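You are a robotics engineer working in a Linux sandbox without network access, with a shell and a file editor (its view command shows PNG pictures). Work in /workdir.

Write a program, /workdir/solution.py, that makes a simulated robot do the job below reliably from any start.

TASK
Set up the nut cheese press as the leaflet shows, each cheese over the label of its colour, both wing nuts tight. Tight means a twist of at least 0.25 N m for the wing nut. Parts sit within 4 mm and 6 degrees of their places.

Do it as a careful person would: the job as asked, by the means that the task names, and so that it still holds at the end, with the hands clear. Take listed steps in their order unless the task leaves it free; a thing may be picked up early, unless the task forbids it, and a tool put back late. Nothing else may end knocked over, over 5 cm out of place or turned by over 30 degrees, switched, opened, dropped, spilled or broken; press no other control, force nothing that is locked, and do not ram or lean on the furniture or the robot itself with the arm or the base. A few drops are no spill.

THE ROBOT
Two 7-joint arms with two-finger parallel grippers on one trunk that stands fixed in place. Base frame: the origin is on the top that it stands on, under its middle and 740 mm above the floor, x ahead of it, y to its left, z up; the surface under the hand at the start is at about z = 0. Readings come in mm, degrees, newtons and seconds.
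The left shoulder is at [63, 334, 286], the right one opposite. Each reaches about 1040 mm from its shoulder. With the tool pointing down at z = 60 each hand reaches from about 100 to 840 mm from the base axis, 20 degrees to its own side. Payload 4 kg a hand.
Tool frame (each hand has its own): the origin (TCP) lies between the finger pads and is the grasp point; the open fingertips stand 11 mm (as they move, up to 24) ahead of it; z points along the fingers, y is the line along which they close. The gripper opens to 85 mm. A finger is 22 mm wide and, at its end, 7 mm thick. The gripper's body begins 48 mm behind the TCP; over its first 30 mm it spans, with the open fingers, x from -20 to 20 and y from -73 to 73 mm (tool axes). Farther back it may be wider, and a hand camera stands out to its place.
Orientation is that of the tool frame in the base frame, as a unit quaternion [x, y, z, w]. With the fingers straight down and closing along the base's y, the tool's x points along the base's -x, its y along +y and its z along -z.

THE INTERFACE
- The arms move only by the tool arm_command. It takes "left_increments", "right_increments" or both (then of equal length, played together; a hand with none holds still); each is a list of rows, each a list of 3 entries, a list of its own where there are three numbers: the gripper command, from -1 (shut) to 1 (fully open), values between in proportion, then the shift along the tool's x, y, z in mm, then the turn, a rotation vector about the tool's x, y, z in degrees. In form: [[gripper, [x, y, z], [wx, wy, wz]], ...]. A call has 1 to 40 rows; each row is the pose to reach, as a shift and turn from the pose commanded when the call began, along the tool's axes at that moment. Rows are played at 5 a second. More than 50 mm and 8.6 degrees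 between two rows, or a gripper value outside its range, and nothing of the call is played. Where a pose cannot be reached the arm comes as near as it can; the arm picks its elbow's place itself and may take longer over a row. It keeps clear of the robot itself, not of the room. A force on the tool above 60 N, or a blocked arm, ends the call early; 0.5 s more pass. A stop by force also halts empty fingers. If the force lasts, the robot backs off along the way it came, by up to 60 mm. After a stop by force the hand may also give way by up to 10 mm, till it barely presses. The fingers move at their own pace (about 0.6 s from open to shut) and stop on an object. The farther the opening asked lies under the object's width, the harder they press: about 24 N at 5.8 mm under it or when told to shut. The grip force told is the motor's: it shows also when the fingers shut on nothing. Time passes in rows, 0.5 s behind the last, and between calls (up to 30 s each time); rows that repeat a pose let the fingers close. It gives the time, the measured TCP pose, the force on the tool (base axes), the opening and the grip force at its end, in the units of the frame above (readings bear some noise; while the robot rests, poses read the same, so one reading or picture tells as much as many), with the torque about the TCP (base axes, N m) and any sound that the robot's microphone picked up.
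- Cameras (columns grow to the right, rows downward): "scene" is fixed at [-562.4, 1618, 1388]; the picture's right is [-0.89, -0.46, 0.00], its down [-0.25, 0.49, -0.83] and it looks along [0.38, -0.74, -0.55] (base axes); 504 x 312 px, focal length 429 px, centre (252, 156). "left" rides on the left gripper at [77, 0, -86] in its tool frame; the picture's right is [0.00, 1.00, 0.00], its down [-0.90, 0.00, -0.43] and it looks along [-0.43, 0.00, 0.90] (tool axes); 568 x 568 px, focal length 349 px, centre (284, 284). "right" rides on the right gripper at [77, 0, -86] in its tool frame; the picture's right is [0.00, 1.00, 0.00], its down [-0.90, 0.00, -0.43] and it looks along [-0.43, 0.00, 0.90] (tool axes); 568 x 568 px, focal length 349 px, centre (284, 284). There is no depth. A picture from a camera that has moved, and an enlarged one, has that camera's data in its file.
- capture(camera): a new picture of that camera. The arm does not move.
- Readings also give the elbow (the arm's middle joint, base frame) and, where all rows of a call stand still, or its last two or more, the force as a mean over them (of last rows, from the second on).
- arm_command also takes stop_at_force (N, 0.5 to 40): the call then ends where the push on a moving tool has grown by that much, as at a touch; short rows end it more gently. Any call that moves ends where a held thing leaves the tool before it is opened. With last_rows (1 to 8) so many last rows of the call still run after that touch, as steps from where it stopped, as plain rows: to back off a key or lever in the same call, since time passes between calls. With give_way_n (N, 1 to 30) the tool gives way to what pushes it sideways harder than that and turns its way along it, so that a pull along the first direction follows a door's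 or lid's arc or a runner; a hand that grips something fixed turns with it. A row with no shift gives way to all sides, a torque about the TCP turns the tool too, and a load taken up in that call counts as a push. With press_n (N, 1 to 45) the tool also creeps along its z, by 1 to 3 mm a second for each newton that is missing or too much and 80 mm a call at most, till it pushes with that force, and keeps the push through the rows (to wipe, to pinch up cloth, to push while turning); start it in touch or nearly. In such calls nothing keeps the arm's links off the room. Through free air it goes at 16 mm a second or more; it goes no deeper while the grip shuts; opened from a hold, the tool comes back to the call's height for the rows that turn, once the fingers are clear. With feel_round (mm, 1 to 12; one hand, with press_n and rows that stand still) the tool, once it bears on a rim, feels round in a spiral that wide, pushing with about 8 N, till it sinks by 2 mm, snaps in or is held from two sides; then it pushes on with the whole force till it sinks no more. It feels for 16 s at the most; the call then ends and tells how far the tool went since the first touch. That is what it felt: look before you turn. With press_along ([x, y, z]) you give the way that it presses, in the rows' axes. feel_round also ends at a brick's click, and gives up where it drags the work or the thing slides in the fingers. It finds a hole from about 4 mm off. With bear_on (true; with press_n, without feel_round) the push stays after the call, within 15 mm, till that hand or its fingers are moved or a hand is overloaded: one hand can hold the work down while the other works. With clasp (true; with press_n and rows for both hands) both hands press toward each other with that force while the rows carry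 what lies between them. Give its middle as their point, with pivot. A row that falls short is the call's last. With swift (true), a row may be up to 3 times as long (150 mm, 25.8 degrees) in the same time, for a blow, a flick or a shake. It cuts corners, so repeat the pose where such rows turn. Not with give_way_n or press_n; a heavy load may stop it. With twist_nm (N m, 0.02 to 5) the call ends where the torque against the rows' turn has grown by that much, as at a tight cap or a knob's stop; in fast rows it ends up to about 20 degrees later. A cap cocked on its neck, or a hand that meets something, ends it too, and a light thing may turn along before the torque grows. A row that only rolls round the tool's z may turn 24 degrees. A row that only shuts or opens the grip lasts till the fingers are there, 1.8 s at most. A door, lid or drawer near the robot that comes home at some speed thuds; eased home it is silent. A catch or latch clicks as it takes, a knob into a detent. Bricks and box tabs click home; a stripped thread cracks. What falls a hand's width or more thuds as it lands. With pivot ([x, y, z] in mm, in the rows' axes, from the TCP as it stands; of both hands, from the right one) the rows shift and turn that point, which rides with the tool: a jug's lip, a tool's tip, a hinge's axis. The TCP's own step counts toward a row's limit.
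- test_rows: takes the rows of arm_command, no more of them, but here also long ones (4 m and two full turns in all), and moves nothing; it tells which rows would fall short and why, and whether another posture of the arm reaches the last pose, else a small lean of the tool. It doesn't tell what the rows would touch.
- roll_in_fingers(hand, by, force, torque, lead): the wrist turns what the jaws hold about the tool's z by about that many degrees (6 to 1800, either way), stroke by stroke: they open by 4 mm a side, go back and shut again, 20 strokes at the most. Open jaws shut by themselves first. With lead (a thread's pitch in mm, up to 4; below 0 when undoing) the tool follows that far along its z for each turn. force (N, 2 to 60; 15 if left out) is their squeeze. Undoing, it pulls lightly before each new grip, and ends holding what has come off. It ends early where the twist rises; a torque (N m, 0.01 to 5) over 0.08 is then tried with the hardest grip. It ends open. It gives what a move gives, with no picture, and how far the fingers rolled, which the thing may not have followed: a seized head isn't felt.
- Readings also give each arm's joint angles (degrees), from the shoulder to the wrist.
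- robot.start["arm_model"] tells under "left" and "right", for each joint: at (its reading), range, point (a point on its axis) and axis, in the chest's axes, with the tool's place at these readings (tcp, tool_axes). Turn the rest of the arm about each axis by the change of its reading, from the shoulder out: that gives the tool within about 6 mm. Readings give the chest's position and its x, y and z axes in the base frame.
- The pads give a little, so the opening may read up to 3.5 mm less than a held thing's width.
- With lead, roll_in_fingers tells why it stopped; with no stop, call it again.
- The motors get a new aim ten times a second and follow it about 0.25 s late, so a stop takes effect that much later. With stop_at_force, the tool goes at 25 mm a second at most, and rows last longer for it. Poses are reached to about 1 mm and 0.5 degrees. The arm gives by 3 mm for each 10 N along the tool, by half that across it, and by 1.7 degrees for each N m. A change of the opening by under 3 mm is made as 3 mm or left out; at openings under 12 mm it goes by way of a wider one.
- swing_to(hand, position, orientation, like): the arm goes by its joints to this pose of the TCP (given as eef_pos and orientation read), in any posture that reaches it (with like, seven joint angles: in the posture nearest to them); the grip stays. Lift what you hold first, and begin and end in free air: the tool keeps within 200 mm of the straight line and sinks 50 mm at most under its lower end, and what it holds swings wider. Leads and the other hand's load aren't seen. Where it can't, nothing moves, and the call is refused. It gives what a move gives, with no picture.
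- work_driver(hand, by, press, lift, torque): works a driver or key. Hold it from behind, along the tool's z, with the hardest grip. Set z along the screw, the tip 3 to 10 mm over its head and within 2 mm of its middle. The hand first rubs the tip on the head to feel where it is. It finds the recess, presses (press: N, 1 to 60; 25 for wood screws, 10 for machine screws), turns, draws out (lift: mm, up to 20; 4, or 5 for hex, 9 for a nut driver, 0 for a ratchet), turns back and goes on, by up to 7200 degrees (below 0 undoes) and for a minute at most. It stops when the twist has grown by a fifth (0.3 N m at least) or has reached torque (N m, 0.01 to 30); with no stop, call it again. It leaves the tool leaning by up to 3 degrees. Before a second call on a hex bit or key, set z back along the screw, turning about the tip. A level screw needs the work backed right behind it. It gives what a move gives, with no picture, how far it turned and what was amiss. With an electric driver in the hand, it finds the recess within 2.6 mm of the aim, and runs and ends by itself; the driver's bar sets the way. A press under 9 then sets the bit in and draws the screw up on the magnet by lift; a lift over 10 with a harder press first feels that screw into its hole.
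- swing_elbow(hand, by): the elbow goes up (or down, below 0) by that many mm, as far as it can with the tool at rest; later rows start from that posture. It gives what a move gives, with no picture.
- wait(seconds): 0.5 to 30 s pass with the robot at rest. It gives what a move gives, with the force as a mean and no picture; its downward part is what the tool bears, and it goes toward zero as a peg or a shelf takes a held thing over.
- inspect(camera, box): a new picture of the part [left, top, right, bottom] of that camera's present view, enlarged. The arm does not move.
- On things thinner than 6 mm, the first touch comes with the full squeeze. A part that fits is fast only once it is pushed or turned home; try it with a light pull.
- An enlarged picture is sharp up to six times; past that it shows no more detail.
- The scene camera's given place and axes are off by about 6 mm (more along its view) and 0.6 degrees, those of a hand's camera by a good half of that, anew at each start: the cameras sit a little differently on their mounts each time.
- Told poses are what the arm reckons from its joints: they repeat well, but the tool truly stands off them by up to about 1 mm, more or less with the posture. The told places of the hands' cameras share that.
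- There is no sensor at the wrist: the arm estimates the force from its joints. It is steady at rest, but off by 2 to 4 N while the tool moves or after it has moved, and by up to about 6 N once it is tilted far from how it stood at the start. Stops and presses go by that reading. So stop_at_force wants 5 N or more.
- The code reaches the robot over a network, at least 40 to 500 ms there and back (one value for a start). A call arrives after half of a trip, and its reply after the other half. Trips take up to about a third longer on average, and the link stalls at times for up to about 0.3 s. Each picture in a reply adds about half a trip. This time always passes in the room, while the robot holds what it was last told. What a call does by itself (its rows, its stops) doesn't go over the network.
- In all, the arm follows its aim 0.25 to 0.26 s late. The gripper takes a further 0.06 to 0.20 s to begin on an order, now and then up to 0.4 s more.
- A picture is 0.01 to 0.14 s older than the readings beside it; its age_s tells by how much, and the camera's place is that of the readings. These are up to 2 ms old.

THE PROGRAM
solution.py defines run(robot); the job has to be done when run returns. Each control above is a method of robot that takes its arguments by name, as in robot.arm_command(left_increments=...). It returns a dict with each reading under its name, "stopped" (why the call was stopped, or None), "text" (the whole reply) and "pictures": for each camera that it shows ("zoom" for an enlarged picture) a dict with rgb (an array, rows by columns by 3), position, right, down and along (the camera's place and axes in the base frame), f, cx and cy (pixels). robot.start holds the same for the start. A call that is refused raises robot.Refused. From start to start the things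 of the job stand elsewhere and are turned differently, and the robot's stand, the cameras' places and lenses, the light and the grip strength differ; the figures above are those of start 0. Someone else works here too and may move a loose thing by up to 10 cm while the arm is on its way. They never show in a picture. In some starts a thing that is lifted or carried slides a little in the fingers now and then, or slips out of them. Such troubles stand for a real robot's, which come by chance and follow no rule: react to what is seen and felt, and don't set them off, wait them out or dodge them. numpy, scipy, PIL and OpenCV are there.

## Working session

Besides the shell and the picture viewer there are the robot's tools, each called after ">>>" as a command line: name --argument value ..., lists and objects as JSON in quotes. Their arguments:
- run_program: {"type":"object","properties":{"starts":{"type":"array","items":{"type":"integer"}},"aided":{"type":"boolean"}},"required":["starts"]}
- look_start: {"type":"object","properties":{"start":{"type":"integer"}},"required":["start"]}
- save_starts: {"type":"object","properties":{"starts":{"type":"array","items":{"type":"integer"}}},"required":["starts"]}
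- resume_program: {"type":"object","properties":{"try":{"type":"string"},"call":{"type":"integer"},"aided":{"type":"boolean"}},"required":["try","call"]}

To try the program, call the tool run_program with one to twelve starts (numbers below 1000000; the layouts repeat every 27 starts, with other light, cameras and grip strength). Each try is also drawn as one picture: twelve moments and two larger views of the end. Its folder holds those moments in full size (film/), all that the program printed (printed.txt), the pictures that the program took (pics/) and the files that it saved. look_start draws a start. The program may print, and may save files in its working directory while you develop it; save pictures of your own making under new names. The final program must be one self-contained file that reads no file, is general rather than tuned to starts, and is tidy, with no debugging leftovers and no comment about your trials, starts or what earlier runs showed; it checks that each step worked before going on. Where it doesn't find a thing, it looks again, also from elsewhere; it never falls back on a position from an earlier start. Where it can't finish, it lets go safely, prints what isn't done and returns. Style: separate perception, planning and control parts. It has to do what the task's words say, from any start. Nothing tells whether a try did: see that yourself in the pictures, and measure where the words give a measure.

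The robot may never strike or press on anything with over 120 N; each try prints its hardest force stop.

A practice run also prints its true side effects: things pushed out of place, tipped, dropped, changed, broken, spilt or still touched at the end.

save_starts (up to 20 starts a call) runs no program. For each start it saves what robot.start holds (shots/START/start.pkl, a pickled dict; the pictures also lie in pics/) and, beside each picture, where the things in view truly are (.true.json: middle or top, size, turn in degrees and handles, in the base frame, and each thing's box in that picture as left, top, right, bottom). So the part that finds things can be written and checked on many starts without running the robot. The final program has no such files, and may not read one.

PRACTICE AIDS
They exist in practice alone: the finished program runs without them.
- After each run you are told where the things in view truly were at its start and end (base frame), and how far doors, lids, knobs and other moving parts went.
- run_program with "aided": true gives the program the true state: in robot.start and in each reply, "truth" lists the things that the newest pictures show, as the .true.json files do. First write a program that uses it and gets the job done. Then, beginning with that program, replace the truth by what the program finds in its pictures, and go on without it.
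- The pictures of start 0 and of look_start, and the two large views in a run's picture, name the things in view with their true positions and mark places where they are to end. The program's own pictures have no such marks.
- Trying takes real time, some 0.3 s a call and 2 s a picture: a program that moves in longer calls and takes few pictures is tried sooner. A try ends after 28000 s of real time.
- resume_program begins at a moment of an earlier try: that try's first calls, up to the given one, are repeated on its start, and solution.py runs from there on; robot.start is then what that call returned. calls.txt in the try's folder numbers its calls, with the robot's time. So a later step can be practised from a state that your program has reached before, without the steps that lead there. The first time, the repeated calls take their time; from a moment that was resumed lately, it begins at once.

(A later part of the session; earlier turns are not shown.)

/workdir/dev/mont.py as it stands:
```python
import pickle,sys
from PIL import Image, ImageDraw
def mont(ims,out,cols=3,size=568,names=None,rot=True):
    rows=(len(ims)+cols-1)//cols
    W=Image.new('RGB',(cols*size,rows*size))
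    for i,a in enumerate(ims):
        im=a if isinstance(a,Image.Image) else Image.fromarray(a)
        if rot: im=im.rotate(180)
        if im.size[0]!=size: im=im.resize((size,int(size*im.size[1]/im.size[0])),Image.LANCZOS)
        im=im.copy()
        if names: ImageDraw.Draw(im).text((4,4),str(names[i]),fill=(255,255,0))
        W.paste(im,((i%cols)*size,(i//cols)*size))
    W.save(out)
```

```bash
cd /workdir; cat dev/harness.py dev/build.py dev/ed.py dev/tools.py; ls runs | tail -20; ls
```

```text
# ---------------------------------------------------------------- development harness
import pickle, time, traceback
np.set_printoptions(precision=2, suppress=True, linewidth=250)
_LOG = []; _CALLS = []; _T0 = time.time()
def _fmt(a):
    if isinstance(a, float): return '%.2f' % a
    if isinstance(a, (tuple, list)): return '(' + ' '.join(map(_fmt, a)) + ')'
    return str(a).replace('\n', '')
def log(*a):
    _LOG.append('#%d ' % len(_CALLS) + ' '.join(map(_fmt, a)))
    if ECHO: print(_LOG[-1])
ECHO = False
def log_move(arm, reply, n, guards):
    s = arm.side; p = np.array(reply[s + '_eef_pos'])
    pose = rigid(p, Rotation.from_quat(reply[s + '_orientation']).as_rotvec(degrees=True))
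    log('   %s t=%.1f n=%d' % (s[0], reply['time_s'], n), stance_of(pose, s).round(1), 'e', p - arm.aim[:3, 3], turn_of(pose @ inverse(arm.aim)).round(1),
        'w', reply[s + '_grip_width'], reply[s + '_gripper_force'], 'F', np.array(reply[s + '_force']), 'Tz', reply[s + '_ft_torque'][2],
        'sw %.0f q7 %.0f' % (swivel_of(np.array(reply[s + '_elbow']), pose, s), reply[s + '_joint angles'][6]), ' '.join(guards),
        *[l for l in reply['text'].split('\n') if l and not l.startswith(('time', 'left', 'right', 'chest', 'truth'))])
_TRUTH = []; _CAP = 1150
def truth_gap(thing):
    key = {'cheese': 'nut cheese', 'drip pan': 'pan'}.get(thing.name, thing.name)
    items = [t for t in _TRUTH if key in t['name']]
    if not items: return ''
    t = min(items, key=lambda t: np.linalg.norm(thing.middle - t['centre']))
    return '| err %s tilt %s' % ((thing.middle - t['centre']).round(1), t['tilt'])
_STATES = {}; _JOB = []
_job_init = Job.__init__
def _init(self, robot):
    _job_init(self, robot); _JOB[:] = [self]
Job.__init__ = _init
def _snapshot():
    job = _JOB[0]; sc = job.scene; names = {id(v): k for k, v in globals().items() if isinstance(v, Shape)}
    pack = lambda t: (t.name, names[id(t.shape)], t.pose.copy(), t.fit, t.tint)
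    return dict(things=[pack(t) for t in sc.things], fixtures=[pack(t) for t in sc.fixtures], press=[sc.things.index(t) for t in sc.press], labels=job.labels,
                arms={a.side: dict(mount=a.mount, aim=a.aim, pose=a.pose, opening=a.opening, width=a.width, hold=a.hold, grip=a.grip and tuple(a.grip), load=sc.things.index(a.load) if a.load else None) for a in (job.left, job.right)})
class _Recorder:
    def __init__(self, robot): self.robot, self.start, self.Refused = robot, robot.start, robot.Refused
    def __getattr__(self, name):
        def call(**kw):
            try: r = getattr(self.robot, name)(**kw)
            except self.Refused as e:
                _CALLS.append((name, kw, {'refused': str(e)})); raise
            if name == 'capture': _TRUTH[:] = r.get('truth') or []; _STATES[len(_CALLS) + 1] = _snapshot()
            keep = dict(r); keep['pictures'] = {k: {**v, 'rgb': cv2.imencode('.png', np.ascontiguousarray(v['rgb']))[1]} for k, v in (r.get('pictures') or {}).items()}
            _CALLS.append((name, kw, keep))
            if (r.get('time_s') or 0) > _CAP: raise RuntimeError('time cap')
            return r
        return call
_run = run
def run(robot):
    try: _run(_Recorder(robot))
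    except Exception:
        log(traceback.format_exc()); print(traceback.format_exc()[-600:])
    log('real %.0f s' % (time.time() - _T0))
    open('log.txt', 'w').write('\n'.join(_LOG) + '\n')
    pickle.dump(({k: v for k, v in robot.start.items() if k != 'pictures'}, _CALLS), open('calls.pkl', 'wb'))
    pickle.dump(_STATES, open('states.pkl', 'wb'))
import glob,sys
src=''.join(open(f).read() for f in sorted(glob.glob('/workdir/dev/src/[0-9]*.py')))
dev=src+open('/workdir/dev/harness.py').read()
open('/workdir/dev/press.py','w').write(dev)
final=''.join(l for l in src.splitlines(True) if not l.rstrip().endswith('#DEV'))
open('/workdir/dev/final.py','w').write(final)
if len(sys.argv)>1 and sys.argv[0].endswith('build.py'):
    open('/workdir/solution.py','w').write(final if sys.argv[1]=='final' else dev+''.join(open(f).read() for f in sys.argv[2:]))
import glob
def sub(n,a,b,cnt=1):
    path=glob.glob('/workdir/dev/src/%s_*.py'%n)[0]
    s=open(path).read(); assert a in s,(path,a); open(path,'w').write(s.replace(a,b,cnt))
def cut(n,a,b,new):
    path=glob.glob('/workdir/dev/src/%s_*.py'%n)[0]
    s=open(path).read(); i=s.index(a); j=s.index(b,i) if b else len(s); open(path,'w').write(s[:i]+new+s[j:])
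import glob, pickle, sys, numpy as np, cv2, os
from scipy.spatial.transform import Rotation as Rot
sys.path.insert(0,'/workdir/dev')
import build
from press import *
import press
from mont import mont
np.set_printoptions(precision=2,suppress=True,linewidth=200)
def toolpose(rep,side):
    T=np.eye(4); T[:3,:3]=Rot.from_quat(rep[side+'_orientation']).as_matrix(); T[:3,3]=rep[side+'_eef_pos']; return T
def side_of(pic,rep): return min(('left','right'),key=lambda s:np.linalg.norm(np.array(rep[s+'_eef_pos'])-pic['position']))
def load(path,mounts=None):
    out={}
    for n,pic,rep in pickle.load(open(path,'rb')):
        s=side_of(pic,rep); v=View(pic,toolpose(rep,s),rep[s+'_grip_width'],mounts[s] if mounts else np.eye(4)); v.side=s; v.rep=rep; out[n]=v
    return out
def draw(view,things,others=(),scale=2,crop=None,hand=False,size=None):
    im=view.rgb.astype(np.uint8); o=np.zeros(2)
    if crop is not None:
        u=view.project(np.asarray(crop[0],float)); h=int(crop[1]/view.pixel_size(crop[0])*view.focal/view.focal); o=np.round(u-h); 
        im=cv2.getRectSubPix(im,(2*h,2*h),tuple((o+h-.5).tolist())); scale=(size or 600)/(2*h)
    im=cv2.resize(im,None,fx=scale,fy=scale,interpolation=cv2.INTER_CUBIC)
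    for t in things:
        P,_=visible_edges(t,view,[x for x in list(things)+list(others) if x is not t])
        for u in (view.project(apply(t.pose,P))-o)*scale-.5: cv2.circle(im,tuple(np.round(u*16).astype(int).tolist()),16,(0,255,0) if t.shape.colour!='cheese' else (255,0,255),-1,cv2.LINE_AA,4)
    if hand:
        for s in view.hand.shape.solids:
            L=apply(view.to_camera,apply(view.hand.pose,s.skin(4))); L=L[L[:,2]>20]
            if len(L)>2: cv2.polylines(im,[cv2.convexHull(((view.to_pixels(L)-o)*scale).astype(np.int32))],True,(255,255,0),1)
    return im
M15={'left':rigid([-0.51,-1.15,0.4],[0.04,-0.32,0.1]),'right':rigid([-0.52,-0.31,5.18],[-0.06,0.23,-0.11])}
KIND={'slab':SLAB,'pan':PAN,'plate':PLATE,'mould':MOULD,'nut cheese':CHEESE,'plunger':PLUNGER,'bar':BAR,'spring':SPRING}
def true_things(truth):
    out=[]
    for t in truth:
        sh=[v for k,v in KIND.items() if k in t['name']]
        if not sh: continue
        z=t['foot_top_z'][0]
        th=Thing(t['name'],sh[0],rigid((*t['centre'][:2],z),(0,0,t['yaw']))); th.true=t; out.append(th)
    return out
MF=(1.5,1.5,4,.3,.3,.3)
import re
class Run:
    """A recorded try: views by call number."""
    def __init__(s,name):
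        s.dir='/workdir/runs/'+name; s.start,s.calls=pickle.load(open(s.dir+'/calls.pkl','rb')); s.log=open(s.dir+'/log.txt').read().split('\n')
        s.mounts={}
        for side,l in zip(('left','right'),[l for l in s.log if ' mount ' in l]):
            a=re.findall(r'\[([^\]]*)\]',l); s.mounts[side]=rigid(*[np.array(x.split(),float) for x in a[:2]])
    def state(s,n):
        for k in range(n-1,-1,-1):
            if 'left_eef_pos' in s.calls[k][2]: return s.calls[k][2]
        return s.start
    def view(s,n):
        name,kw,r=s.calls[n-1]; side=kw['camera']; p=dict(r['pictures'][side]); p['rgb']=cv2.imdecode(p['rgb'],1); st=s.state(n)
        v=View(p,toolpose(st,side),st[side+'_grip_width'],s.mounts.get(side,np.eye(4))); v.side=side; v.truth=r.get('truth'); return v
    def looks(s): return [k+1 for k,c in enumerate(s.calls) if c[0]=='capture']
def _scene(s,n):
    if not hasattr(s,'states'): s.states=pickle.load(open(s.dir+'/states.pkl','rb'))
    st=s.states[n]; sc=Scene()
    def un(p):
        t=Thing(p[0],getattr(press,p[1]),p[2].copy()); t.fit,t.tint=p[3:]; return t
    sc.things=[un(p) for p in st['things']]; sc.fixtures=[un(p) for p in st['fixtures']]; sc.press=[sc.things[k] for k in st['press']]
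    sc.arms=st['arms']; sc.labels=st['labels']
    sc.load=next((sc.things[a['load']] for a in st['arms'].values() if a['load'] is not None),None)
    return sc
Run.scene=_scene
010_start17
010_start3
010_start5
010_start9
011_start0
011_start15
011_start18
011_start19
011_start20
011_start24
011_start25
011_start9
012_start13
012_start19
012_start20
012_start21
012_start22
012_start23
012_start25
012_start26
dev
pics
runs
shots
solution.py
start0
```

```bash
cd /workdir; for s in 19 25 26; do echo == $s; grep -n -E 'stray|check bar|sought|MISHAP' runs/012_start$s/log.txt | cut -c1-220; done
```

```text
== 19
155:#58 MISHAP the drain plate slipped out
250:#126 MISHAP the fingers missed the cheese
263:#131 sought cheese 0.81 [ 270.02 -320.09   15.98] 0.46 | err [ 0.  -0.1 -0. ] tilt 0
289:#144 sought cheese 0.78 [ 295.83 -389.14   16.  ] 0.00 | err [-0.2 -0.1  0. ] tilt 0
380:#207 stray slab 0.07 0.51 | err [ 0.2 -0.7 -0.2] tilt 0
404:#211 sought slab 0.56 [380.34 -14.25  77.75] 0.00 | err [ 0.3 -0.3 -0.3] tilt 0
408:#213 stray slab 0.06 0.51 | err [ 0.3 -0.3 -0.3] tilt 0
432:#217 sought slab 0.58 [380.4  -14.24  77.75] 0.00 | err [ 0.4 -0.2 -0.2] tilt 0
436:#219 stray slab 0.06 0.51 | err [ 0.4 -0.2 -0.2] tilt 0
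471:#227 sought slab 0.66 [380.34 -14.2   77.75] 0.00 | err [ 0.3 -0.2 -0.2] tilt 0
475:#229 stray slab 0.07 0.51 | err [ 0.3 -0.2 -0.2] tilt 0
513:#237 sought slab 0.65 [380.33 -14.27  77.75] 0.00 | err [ 0.3 -0.3 -0.2] tilt 0
514:#237 MISHAP things do not stay in their places
518:#242 check bar 0.00 [0. 0. 0.] 0.00 | err [-108.7  453.7   89.1] tilt 5
527:#242 sought bar 0.85 [ 488.36 -468.12   19.23] 5.36 | err [-0.6 -0.1 -0.8] tilt 5
547:#257 check bar 0.83 [-0.03 -0.28 -1.54] 0.21 | err [-0.7 -0.6 -1.4] tilt 0
== 25
331:#185 check bar 0.89 [-0.16 -0.62 -1.5 ] 0.17 | err [-0.7  0.1 -1.3] tilt 0
== 26
267:#144 MISHAP the plunger is not where it was
277:#149 sought plunger 0.77 [ 257.1  -353.72   23.8 ] 0.00 | err [ 0.1  0.3 -0.2] tilt 0
285:#155 MISHAP stopped in row 5 (right hand): the held thing left the tool; the commanded pose is now the measured one
294:#160 sought plunger 0.74 [ 245.28 -308.92   24.67] 0.20 | err [0.3 0.1 0.7] tilt 0
317:#173 sought plunger 0.73 [ 282.38 -308.22   23.8 ] 0.00 | err [ 0.4 -0.2 -0.2] tilt 0
379:#217 check bar 0.55 [0.12 1.45 9.28] 2.32 | err [ 0.2  0.5 -7.6] tilt 0
383:#222 check bar 0.40 [ 0.66  0.22 -0.47] 1.86 | err [  0.5  -0.4 -17.3] tilt 0
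400:#222 sought bar 0.82 [370.93 -10.84 124.52] 1.09 | err [-0.1  0.2 -1.5] tilt 0
422:#238 check bar 0.89 [-0.08 -1.22 -1.52] 0.21 | err [ 1.   0.1 -1.4] tilt 0
485:#283 MISHAP stopped in row 4 (right hand): the held thing left the tool; the commanded pose is now the measured one
521:#288 sought wing nut 0.57 [ 410.24 -411.19   14.77] 0.00 
```

```bash
cd /workdir; cat /tmp/v.py; python /tmp/v.py 012_start19 207 131 144; sed -n 245,292p runs/012_start19/log.txt | cut -c1-240; grep labels runs/012_start19/log.txt; ls runs/012_start19
```

```text
import sys; sys.path.insert(0,'/workdir/dev')
from tools import *
R=Run(sys.argv[1]); ns=[int(a) for a in sys.argv[2:]]
ims=[]
for n in ns:
    v=R.view(n); im=v.rgb.astype(np.uint8).copy(); cv2.putText(im,str(n),(5,25),0,.8,(255,255,0),2); ims.append(im)
while len(ims)>3 and len(ims)%3: ims.append(0*ims[0])
im=np.vstack([np.hstack(ims[k:k+3]) for k in range(0,len(ims),3)])
cv2.imwrite('/tmp/m.png',im[...,::-1])
#122    r t=251.7 n=15 [ 273.6 -402.4   95.2  209.8   -5.9   10.5] e [-0.55 -0.24 -0.63] [ 0.1  0.1 -0.2] w 58.40 0.10 F [-0.3 -1.1  1.4] Tz 0.02 sw 1 q7 31 
#123 follow cheese 0.87 [ 269.75 -404.78    4.  ] [-0.34 -0.27  0.  ] | err [-0.2  0.2  0. ] tilt 0 0.00
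#124    r t=253.2 n=1 [ 274.3 -402.3   61.4  209.8   -5.9   10.4] e [-0.06 -0.1  -1.07] [ 0.1  0.  -0.4] w 58.40 0.10 F [-0.5 -0.6  0.9] Tz 0.01 sw 2 q7 29 
#125    r t=255.1 n=6 [ 274.1 -402.6   36.2  209.8   -5.9   10.4] e [ 0.22 -0.27 -0.7 ] [ 0.1  0.  -0.4] w 58.40 0.00 F [ 0.3 -1.7  0.8] Tz 0.09 sw 2 q7 28 stop_at_force
#126    r t=256.4 n=1 [ 274.2 -402.6   36.3  209.8   -5.8   10.3] e [ 0.32 -0.27 -0.6 ] [ 0.1 -0.1 -0.4] w 40.30 0.10 F [ 0.3 -1.7  0.8] Tz 0.09 sw 2 q7 28 
#126 MISHAP the fingers missed the cheese
#127    r t=257.9 n=3 [ 273.8 -402.4   67.   209.8   -5.8   10.3] e [-0.08 -0.07  0.1 ] [ 0.1 -0.1 -0.4] w 50.40 0.10 F [ 0.5 -0.3  0.4] Tz 0.02 sw 1 q7 29 
#128    r t=259.9 n=6 [ 291.8 -393.   154.9  209.7   -0.1   -0.3] e [ 0.4  -0.72 -0.43] [-0.1 -0.3 -0.3] w 85.10 0.20 F [-0.6 -0.8  0.3] Tz 0.09 sw -1 q7 46 
#130    r t=264.2 n=16 [ 269.4 -429.8  154.8   90.     0.2   -0.1] e [-0.35 -0.02 -0.53] [ 0.2 -0.1  0. ] w 85.10 0.10 F [ 0.2 -1.5  0.7] Tz 0.11 sw 0 q7 -61 
#131 check cheese 0.00 [0. 0. 0.] 0.00 | err [-5.5 65.1  0.3] tilt 0
#131    peak 0.75464654 294.75 -388.53
#131 fallen cheese 2 0.77 [ 296.06 -389.28   16.02] 0.69 True level 0.76 [ 296.09 -389.36   16.  ]
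#131    peak 0.74537337 268.50 -318.53
#131 fallen cheese 2 0.81 [ 270.02 -320.09   15.98] 0.46 True level 0.23 [ 271.78 -320.65   40.  ]
#131    peak 0.32769382 347.25 -402.28
#131 fallen cheese 2 0.48 [ 348.2  -405.27   10.45] 8.88 False level 0.12 [ 346.97 -400.3    55.6 ]
#131    peak 0.3000842 348.50 -322.28
#131 fallen cheese 2 0.43 [ 348.41 -319.68   10.18] 8.78 False level 0.14 [ 349.71 -321.78   55.6 ]
#131 sought cheese 0.81 [ 270.02 -320.09   15.98] 0.46 | err [ 0.  -0.1 -0. ] tilt 0
#131 grasp cheese inf False
#131 grasp cheese 5.25 [ 273.62 -323.29   35.79  139.63    8.23    9.23]
#131 grasp cheese inf False
#131 grasp cheese inf False
#131 grasp plunger 0.00 [ 347.68 -319.8    44.23   90.      0.     -0.  ]
#132    r t=272.6 n=6 [ 347.4 -320.3  104.2   90.2    0.2   -0.1] e [-0.28 -0.5  -0.03] [ 0.2 -0.1  0.2] w 36.50 0.10 F [ 0.8 -1.1  1.7] Tz 0.21 sw 1 q7 -86 
#133 follow plunger 0.76 [ 348.06 -319.75    4.  ] [0.38 0.05 0.  ] | err [ 0.1  0.3 -0.2] tilt 0 0.00
#134    r t=274.1 n=1 [ 348.  -319.9   69.7   89.7    0.2   -0.1] e [-0.34 -0.65 -0.57] [ 0.2 -0.1 -0.2] w 36.50 0.10 F [-0.1 -1.3  1.8] Tz 0.06 sw 1 q7 -85 
#135    r t=276.0 n=6 [ 348.5 -319.6   44.3   89.7    0.2   -0.2] e [ 0.11 -0.5  -0.5 ] [ 0.2 -0.2 -0.2] w 36.50 0.20 F [-0.2 -0.6  1.5] Tz 0.09 sw 1 q7 -84 stop_at_force
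#136    r t=277.3 n=1 [ 348.6 -319.6   44.6   89.7    0.3   -0.2] e [ 0.21 -0.5  -0.2 ] [ 0.3 -0.2 -0.2] w 22.10 14.80 F [-0.2 -0.2  1.1] Tz 0.10 sw 1 q7 -84 
#137 held plunger 0.62 [ 0.11 -0.02  0.67] [-0.63  0.   -0.  ] | err [ 0.1  0.1 -0.9] tilt 0
#138    r t=280.5 n=4 [ 354.5 -319.9   62.6   89.7    0.9   -0.4] e [-0.02  0.08  0.33] [-0.1 -0.2 -0. ] w 22.10 15.20 F [-0.5  0.   0.6] Tz 0.04 sw 1 q7 -83 
#139    r t=282.5 n=5 [ 354.7 -320.4   44.5   89.7    0.9   -0.4] e [ 0.18 -0.42  2.23] [-0.1 -0.2 -0. ] w 22.10 15.30 F [ 0.7 -0.5  3.2] Tz 0.00 sw 0 q7 -82 stop_at_force stopped in row 5 (right hand): the force on the tool changed by as m
#140    r t=284.1 n=4 [ 354.8 -320.3   99.7   89.7    1.    -0.5] e [ 0.28 -0.32  0.2 ] [ 0.  -0.3 -0. ] w 32.00 0.00 F [-1.  -1.3  0.4] Tz 0.10 sw 1 q7 -84 
#141    r t=286.1 n=5 [ 269.8 -345.8  155.2   89.8    0.2   -0.1] e [-0.22 -0.71 -0.13] [ 0.2 -0.1 -0.2] w 85.10 0.10 F [0.2 0.  0.6] Tz 0.04 sw -1 q7 -84 
#143    r t=290.4 n=16 [ 292.  -307.2  155.   210.1   -0.1   -0. ] e [ 0.33  0.39 -0.33] [-0.1 -0.   0.1] w 85.10 0.00 F [ 0.3 -0.9  1.4] Tz 0.09 sw -1 q7 25 
#144 check cheese 0.00 [0. 0. 0.] 0.00 | err [-5.5 65.1  0.3] tilt 0
#144    peak 0.708588 268.77 -318.84
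#144 fallen cheese 2 0.77 [ 269.78 -319.77   15.74] 0.52 True level 0.22 [ 271.46 -318.74   40.  ]
#144    peak 0.65478283 295.02 -388.84
#144 fallen cheese 2 0.79 [ 295.8  -389.13   15.63] 0.29 True level 0.78 [ 295.83 -389.14   16.  ]
#144    peak 0.34090587 355.02 -318.84
#144 fallen cheese 2 0.48 [ 354.85 -320.7    11.86] 16.63 False level 0.11 [ 354.85 -317.88   54.86]
#144    peak 0.32433435 345.02 -406.34
#144 fallen cheese 2 0.55 [ 347.88 -405.27   11.79] 23.46 False level 0.10 [ 340.65 -406.72   55.6 ]
#144 sought cheese 0.78 [ 295.83 -389.14   16.  ] 0.00 | err [-0.2 -0.1  0. ] tilt 0
#144 grasp cheese 3.07 [ 298.11 -389.75   35.07  165.      1.55    5.8 ]
#145    r t=298.1 n=9 [ 297.9 -390.4   94.6  164.9    1.4    5.7] e [-0.21 -0.65 -0.47] [-0.1 -0.1 -0.1] w 58.40 0.10 F [-0.2 -1.1  1.4] Tz -0.06 sw 3 q7 7 
#146 follow cheese 0.83 [ 296.19 -389.42    4.  ] [ 0.36 -0.28  0.  ] | err [ 0.2 -0.4  0. ] tilt 0 0.00
#18 labels [[-0.15  0.46] [ 0.04  0.17] [ 0.51  0.47]] ([0.49 0.65] [0.02 0.15] [-0.14  0.49])
calls.pkl
calls.txt
film
film.png
log.txt
pics
printed.txt
solution.py
states.pkl
```

View /tmp/m.png

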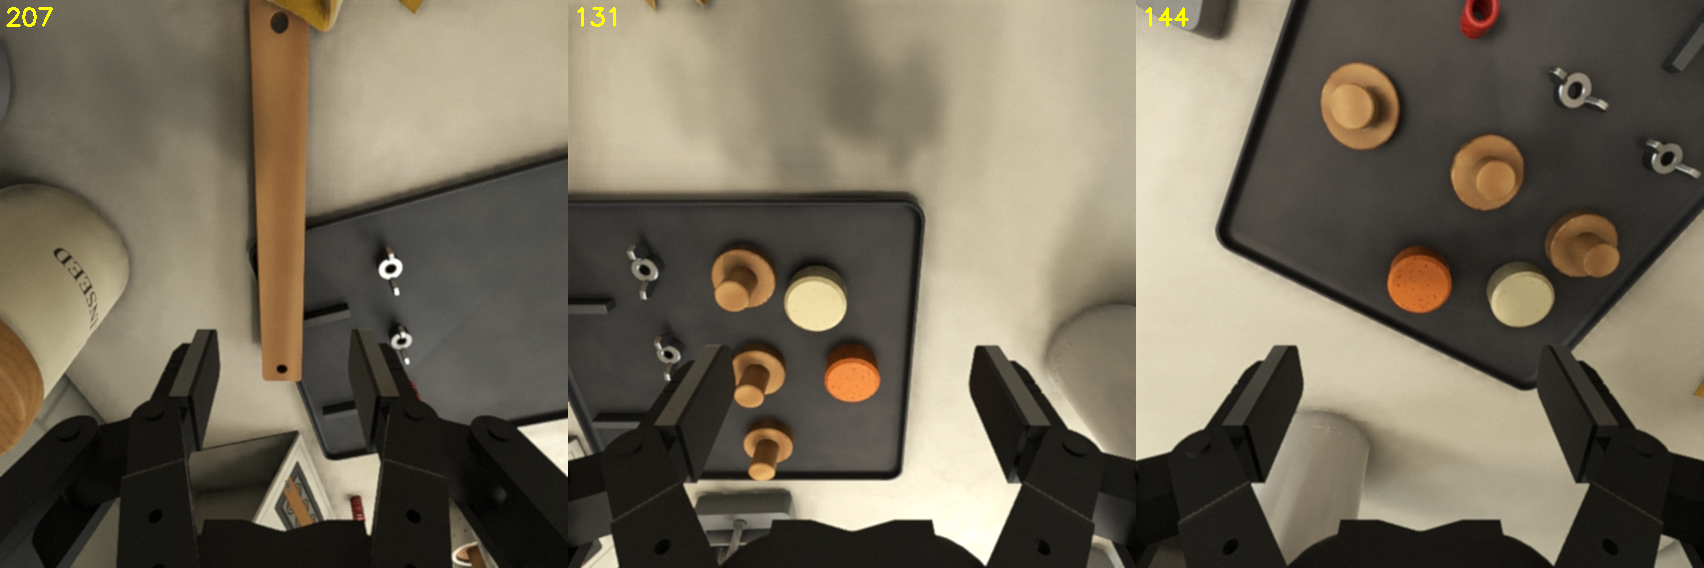

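```bash
cd /workdir; for s in 13 19 21 22; do echo == $s; grep -B3 -A7 -m2 -E 'twist_nm stopped' runs/012_start$s/log.txt | sed -e 's/e \[.*\] w/w/' | cut -c1-260 | head -26; done
```

```text
== 13
#365 elbow -13.02
#366    r t=763.7 n=1 [350.3  98.9 173.4 327.7   0.1  -0.1] w 18.00 41.10 F [ 1.7  1.3 -0.3] Tz 0.00 sw -13 q7 82 
#366 nut [350.82  98.76 146.28] 148.48 [ 0.   0.2 -0.4]
#367    r t=765.2 n=25 [350.3  99.  173.3 311.4  -0.2  -0.1] w 17.70 41.70 F [-1.4 -1.4  1.5] Tz 0.33 sw -11 q7 68 twist_nm stopped in row 5 (right hand): the torque grew by the amount asked; the commanded pose is now the measured one
#368    r t=766.6 n=4 [350.4  99.  173.3 310.7  -0.2  -0.1] w 17.70 41.60 F [-2.1 -1.2  0.9] Tz 0.22 sw -11 q7 67 
#369    r t=768.4 n=4 [350.7  98.8 173.3 310.2  -0.   -0.1] w 52.80 0.00 F [-1.  -2.1  1.1] Tz 0.01 sw -11 q7 67 
#370    r t=769.5 n=1 [350.6  98.9 173.3 310.5  -0.   -0.1] w 17.70 42.60 F [-0.8 -2.   0.9] Tz 0.13 sw -11 q7 67 
#371    r t=770.7 n=17 [350.5  98.9 173.3 310.5  -0.2  -0.1] w 17.70 41.30 F [-0.9 -1.9  1. ] Tz 0.04 sw -11 q7 67 twist_nm stopped in row 4 (right hand): the torque grew by the amount asked; the commanded pose is now the measured one
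#372    r t=772.1 n=4 [350.5  99.  173.3 310.5  -0.1   0. ] w 17.70 42.80 F [-0.8 -1.6  1. ] Tz 0.05 sw -11 q7 67 
#373    r t=773.8 n=4 [349.8  98.4 228.9 310.   -0.   -0.1] w 52.50 0.10 F [-0.7 -2.5 -0.5] Tz -0.04 sw -11 q7 67 
#373 grasp wing nut 0.13 [ 357.36 -134.57  175.83  303.82   -0.     -0.  ]
#374    r t=776.1 n=8 [ 354.8 -135.3  235.9  303.5    0.4   -0.1] w 34.50 0.10 F [ 1.6 -1.3 -0.3] Tz 0.04 sw -5 q7 87 
#375 follow wing nut 0.67 [ 356.08 -131.89  148.7 ] [-1.28  2.67  0.  ]  -54.12
#376    r t=777.5 n=1 [ 356.8 -131.7  201.5  306.     0.1    0.1] w 34.50 0.20 F [-0.9 -1.  -0.6] Tz 0.03 sw -5 q7 88 
#377    r t=779.3 n=6 [ 355.9 -131.1  176.   305.9    0.2    0. ] w 34.50 0.10 F [-0.2 -1.1 -0.2] Tz 0.07 sw -6 q7 87 stop_at_force
== 19
#418 elbow -8.45
#419    r t=953.6 n=1 [371.9 101.7 171.4 325.7   0.2  -0.2] w 17.60 32.50 F [-0.4 -1.2  0.5] Tz 0.13 sw -9 q7 86 
#419 nut [372.34 101.75 144.99] 145.96 [-0.2  0.1 -0.5]
#420    r t=956.8 n=25 [371.9 101.8 171.3 290.1   0.   -0.2] w 17.60 31.50 F [ 0.2 -2.   1.3] Tz 0.09 sw -3 q7 55 twist_nm stopped in row 7 (right hand): the torque grew by the amount asked; the commanded pose is now the measured one
#421    r t=958.3 n=4 [371.9 101.8 171.3 290.3  -0.   -0.3] w 17.60 32.20 F [ 0.  -2.6  2.4] Tz 0.14 sw -3 q7 55 
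#422    r t=960.2 n=4 [371.9 101.9 171.2 290.   -0.   -0.3] w 52.80 0.00 F [ 0.4 -1.6  1.7] Tz -0.02 sw -3 q7 54 
#423    r t=961.7 n=1 [371.9 101.9 171.2 290.2  -0.   -0.3] w 17.60 31.10 F [-0.1 -2.6  3.1] Tz 0.13 sw -3 q7 55 
#424    r t=963.0 n=17 [371.9 101.9 171.2 290.   -0.   -0.3] w 17.60 31.90 F [ 0.  -1.8  1.5] Tz 0.30 sw -3 q7 54 twist_nm stopped in row 3 (right hand): the torque grew by the amount asked; the commanded pose is now the measured one
#425    r t=964.5 n=4 [371.9 101.9 171.2 290.   -0.   -0.3] w 17.60 31.60 F [ 0.6 -1.1  1.5] Tz 0.32 sw -3 q7 54 
#426    r t=966.4 n=4 [372.  102.1 227.3 290.    0.1  -0.2] w 52.80 0.10 F [-0.7 -0.4  1. ] Tz 0.02 sw -3 q7 54 
#426 grasp wing nut 0.26 [ 385.28 -130.79  173.82  303.15   -0.     -0.  ]
#427    r t=968.8 n=8 [ 384.5 -131.3  233.5  303.     0.4   -0.1] w 33.60 0.10 F [-1.1 -0.5  0.4] Tz -0.03 sw -3 q7 91 
#428 follow wing nut 0.60 [ 385.37 -130.03  146.7 ] [0.09 0.76 0.  ]  -57.06
#429    r t=970.5 n=1 [ 385.6 -129.9  200.   303.     0.3   -0. ] w 33.60 0.10 F [-0.8 -0.4  1.2] Tz 0.24 sw -2 q7 91 
#430    r t=972.5 n=6 [ 385.9 -130.1  173.6  303.     0.3   -0. ] w 33.60 0.00 F [ 0.1 -1.1  1.2] Tz 0.23 sw -2 q7 90 stop_at_force
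== 21
#378 elbow -14.61
#379    r t=798.4 n=1 [366.9  92.8 173.3 329.4   0.2  -0.1] w 17.70 21.60 F [ 1.8  2.2 -2.4] Tz 0.08 sw -15 q7 84 
#379 nut [366.61  92.83 145.96] 149.64 [-1.1  0.4 -0.6]
#380    r t=801.4 n=25 [366.8  93.2 173.2 290.7   0.3  -0.2] w 18.00 20.60 F [ 0.5  1.7 -0.7] Tz 0.44 sw -9 q7 51 twist_nm stopped in row 8 (right hand): the torque grew by the amount asked; the commanded pose is now the measured one
#381    r t=802.8 n=4 [366.8  93.2 173.2 290.6   0.3  -0.2] w 18.00 20.40 F [ 0.6  1.6 -0.7] Tz 0.42 sw -9 q7 51 
#382    r t=804.5 n=4 [366.8  93.2 173.2 289.5   0.2  -0.1] w 52.40 0.10 F [-0.4  0.  -0.5] Tz 0.02 sw -8 q7 50 
#383    r t=805.8 n=1 [367.   93.  173.2 290.2   0.2  -0.1] w 18.00 21.20 F [ 0.  -0.9 -0.4] Tz 0.45 sw -9 q7 50 
#384    r t=807.1 n=17 [367.   93.  173.2 290.    0.2  -0.1] w 18.30 20.60 F [-0.2 -0.9  0.2] Tz 0.44 sw -9 q7 50 twist_nm stopped in row 4 (right hand): the torque grew by the amount asked; the commanded pose is now the measured one
#385    r t=808.5 n=4 [367.   93.  173.2 290.    0.2  -0.1] w 18.30 20.70 F [-0.1 -0.5 -0.2] Tz 0.52 sw -9 q7 50 
#386    r t=810.4 n=4 [366.5  93.3 228.7 289.3   0.2  -0.1] w 52.40 0.10 F [ 0.3  0.3 -0.7] Tz -0.02 sw -9 q7 50 
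#386 grasp wing nut 0.23 [ 413.37 -135.42  174.09  301.23   -0.     -0.  ]
#387    r t=812.7 n=8 [ 410.3 -136.5  234.   300.7    0.1   -0.2] w 34.40 0.10 F [ 0.3  1.3 -1.6] Tz 0.00 sw -6 q7 87 
#388 follow wing nut 0.62 [ 414.86 -134.94  146.97] [1.49 0.48 0.  ]  123.98
#389    r t=814.2 n=1 [ 414.8 -134.6  200.2  303.5   -0.1    0.1] w 34.40 0.10 F [-0.2  1.1 -0.8] Tz 0.18 sw -7 q7 89 
#390    r t=816.0 n=6 [ 414.8 -134.7  174.   303.5   -0.1    0.1] w 34.40 0.10 F [1.3 0.5 0.3] Tz 0.15 sw -6 q7 89 stop_at_force
== 22
#352 elbow -13.03
#353    r t=729.8 n=1 [374.7 100.4 172.5 319.1  -0.   -0.4] w 17.10 32.90 F [ 0.6  1.1 -0.6] Tz 0.02 sw -13 q7 76 
#353 nut [375.48  99.37 145.35] 139.70 [-0.5  0.1 -1. ]
#354    r t=734.4 n=25 [374.8  99.9 172.2 254.9  -0.   -0.2] w 17.50 33.00 F [-0.7 -0.3 -0.4] Tz -0.20 sw -3 q7 20 twist_nm stopped in row 10 (right hand): the torque grew by the amount asked; the commanded pose is now the measured one
#355    r t=735.8 n=4 [374.8  99.9 172.2 255.2  -0.   -0.2] w 17.50 32.50 F [-1.1 -0.2 -0.4] Tz -0.09 sw -3 q7 20 
#356    r t=737.4 n=4 [374.8  99.9 172.2 255.2  -0.   -0.2] w 52.40 0.00 F [-1.  -0.4 -0.4] Tz -0.04 sw -3 q7 20 
#357    r t=738.6 n=1 [374.8  99.9 172.2 255.2  -0.   -0.2] w 17.50 32.70 F [-1.4 -1.   0.2] Tz -0.07 sw -3 q7 20 
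#358    r t=739.9 n=17 [374.8 100.  172.2 253.4  -0.1  -0.1] w 17.50 32.90 F [-0.1 -1.4 -0.1] Tz -0.16 sw -3 q7 18 twist_nm stopped in row 4 (right hand): the torque grew by the amount asked; the commanded pose is now the measured one
#359    r t=741.3 n=4 [374.8 100.  172.2 253.5  -0.1  -0.1] w 17.50 33.40 F [ 0.1 -1.3 -0.1] Tz -0.08 sw -3 q7 18 
#360    r t=743.1 n=4 [374.8  99.7 227.3 253.5   0.1  -0.1] w 52.40 0.00 F [-1.1 -0.6 -0.5] Tz 0.04 sw -3 q7 18 
#360 grasp wing nut 0.98 [ 360.11 -132.49  175.7   302.6    -0.     -0.  ]
#361    r t=745.6 n=9 [ 360.2 -133.2  235.1  303.1    0.1   -0.1] w 34.60 0.10 F [ 0.9 -2.   1. ] Tz -0.09 sw -4 q7 87 
#362 follow wing nut 0.65 [ 361.39 -131.79  148.58] [1.28 0.7  0.  ]  123.11
#363    r t=747.0 n=1 [ 361.8 -131.6  202.1  303.    -0.1    0.1] w 34.60 0.10 F [-1.  -1.1  0.1] Tz 0.05 sw -5 q7 86 
#364    r t=748.8 n=6 [ 362.  -131.2  175.3  303.    -0.1    0.1] w 34.60 0.10 F [-1.  -1.4 -0.5] Tz 0.05 sw -5 q7 85 stop_at_force
```

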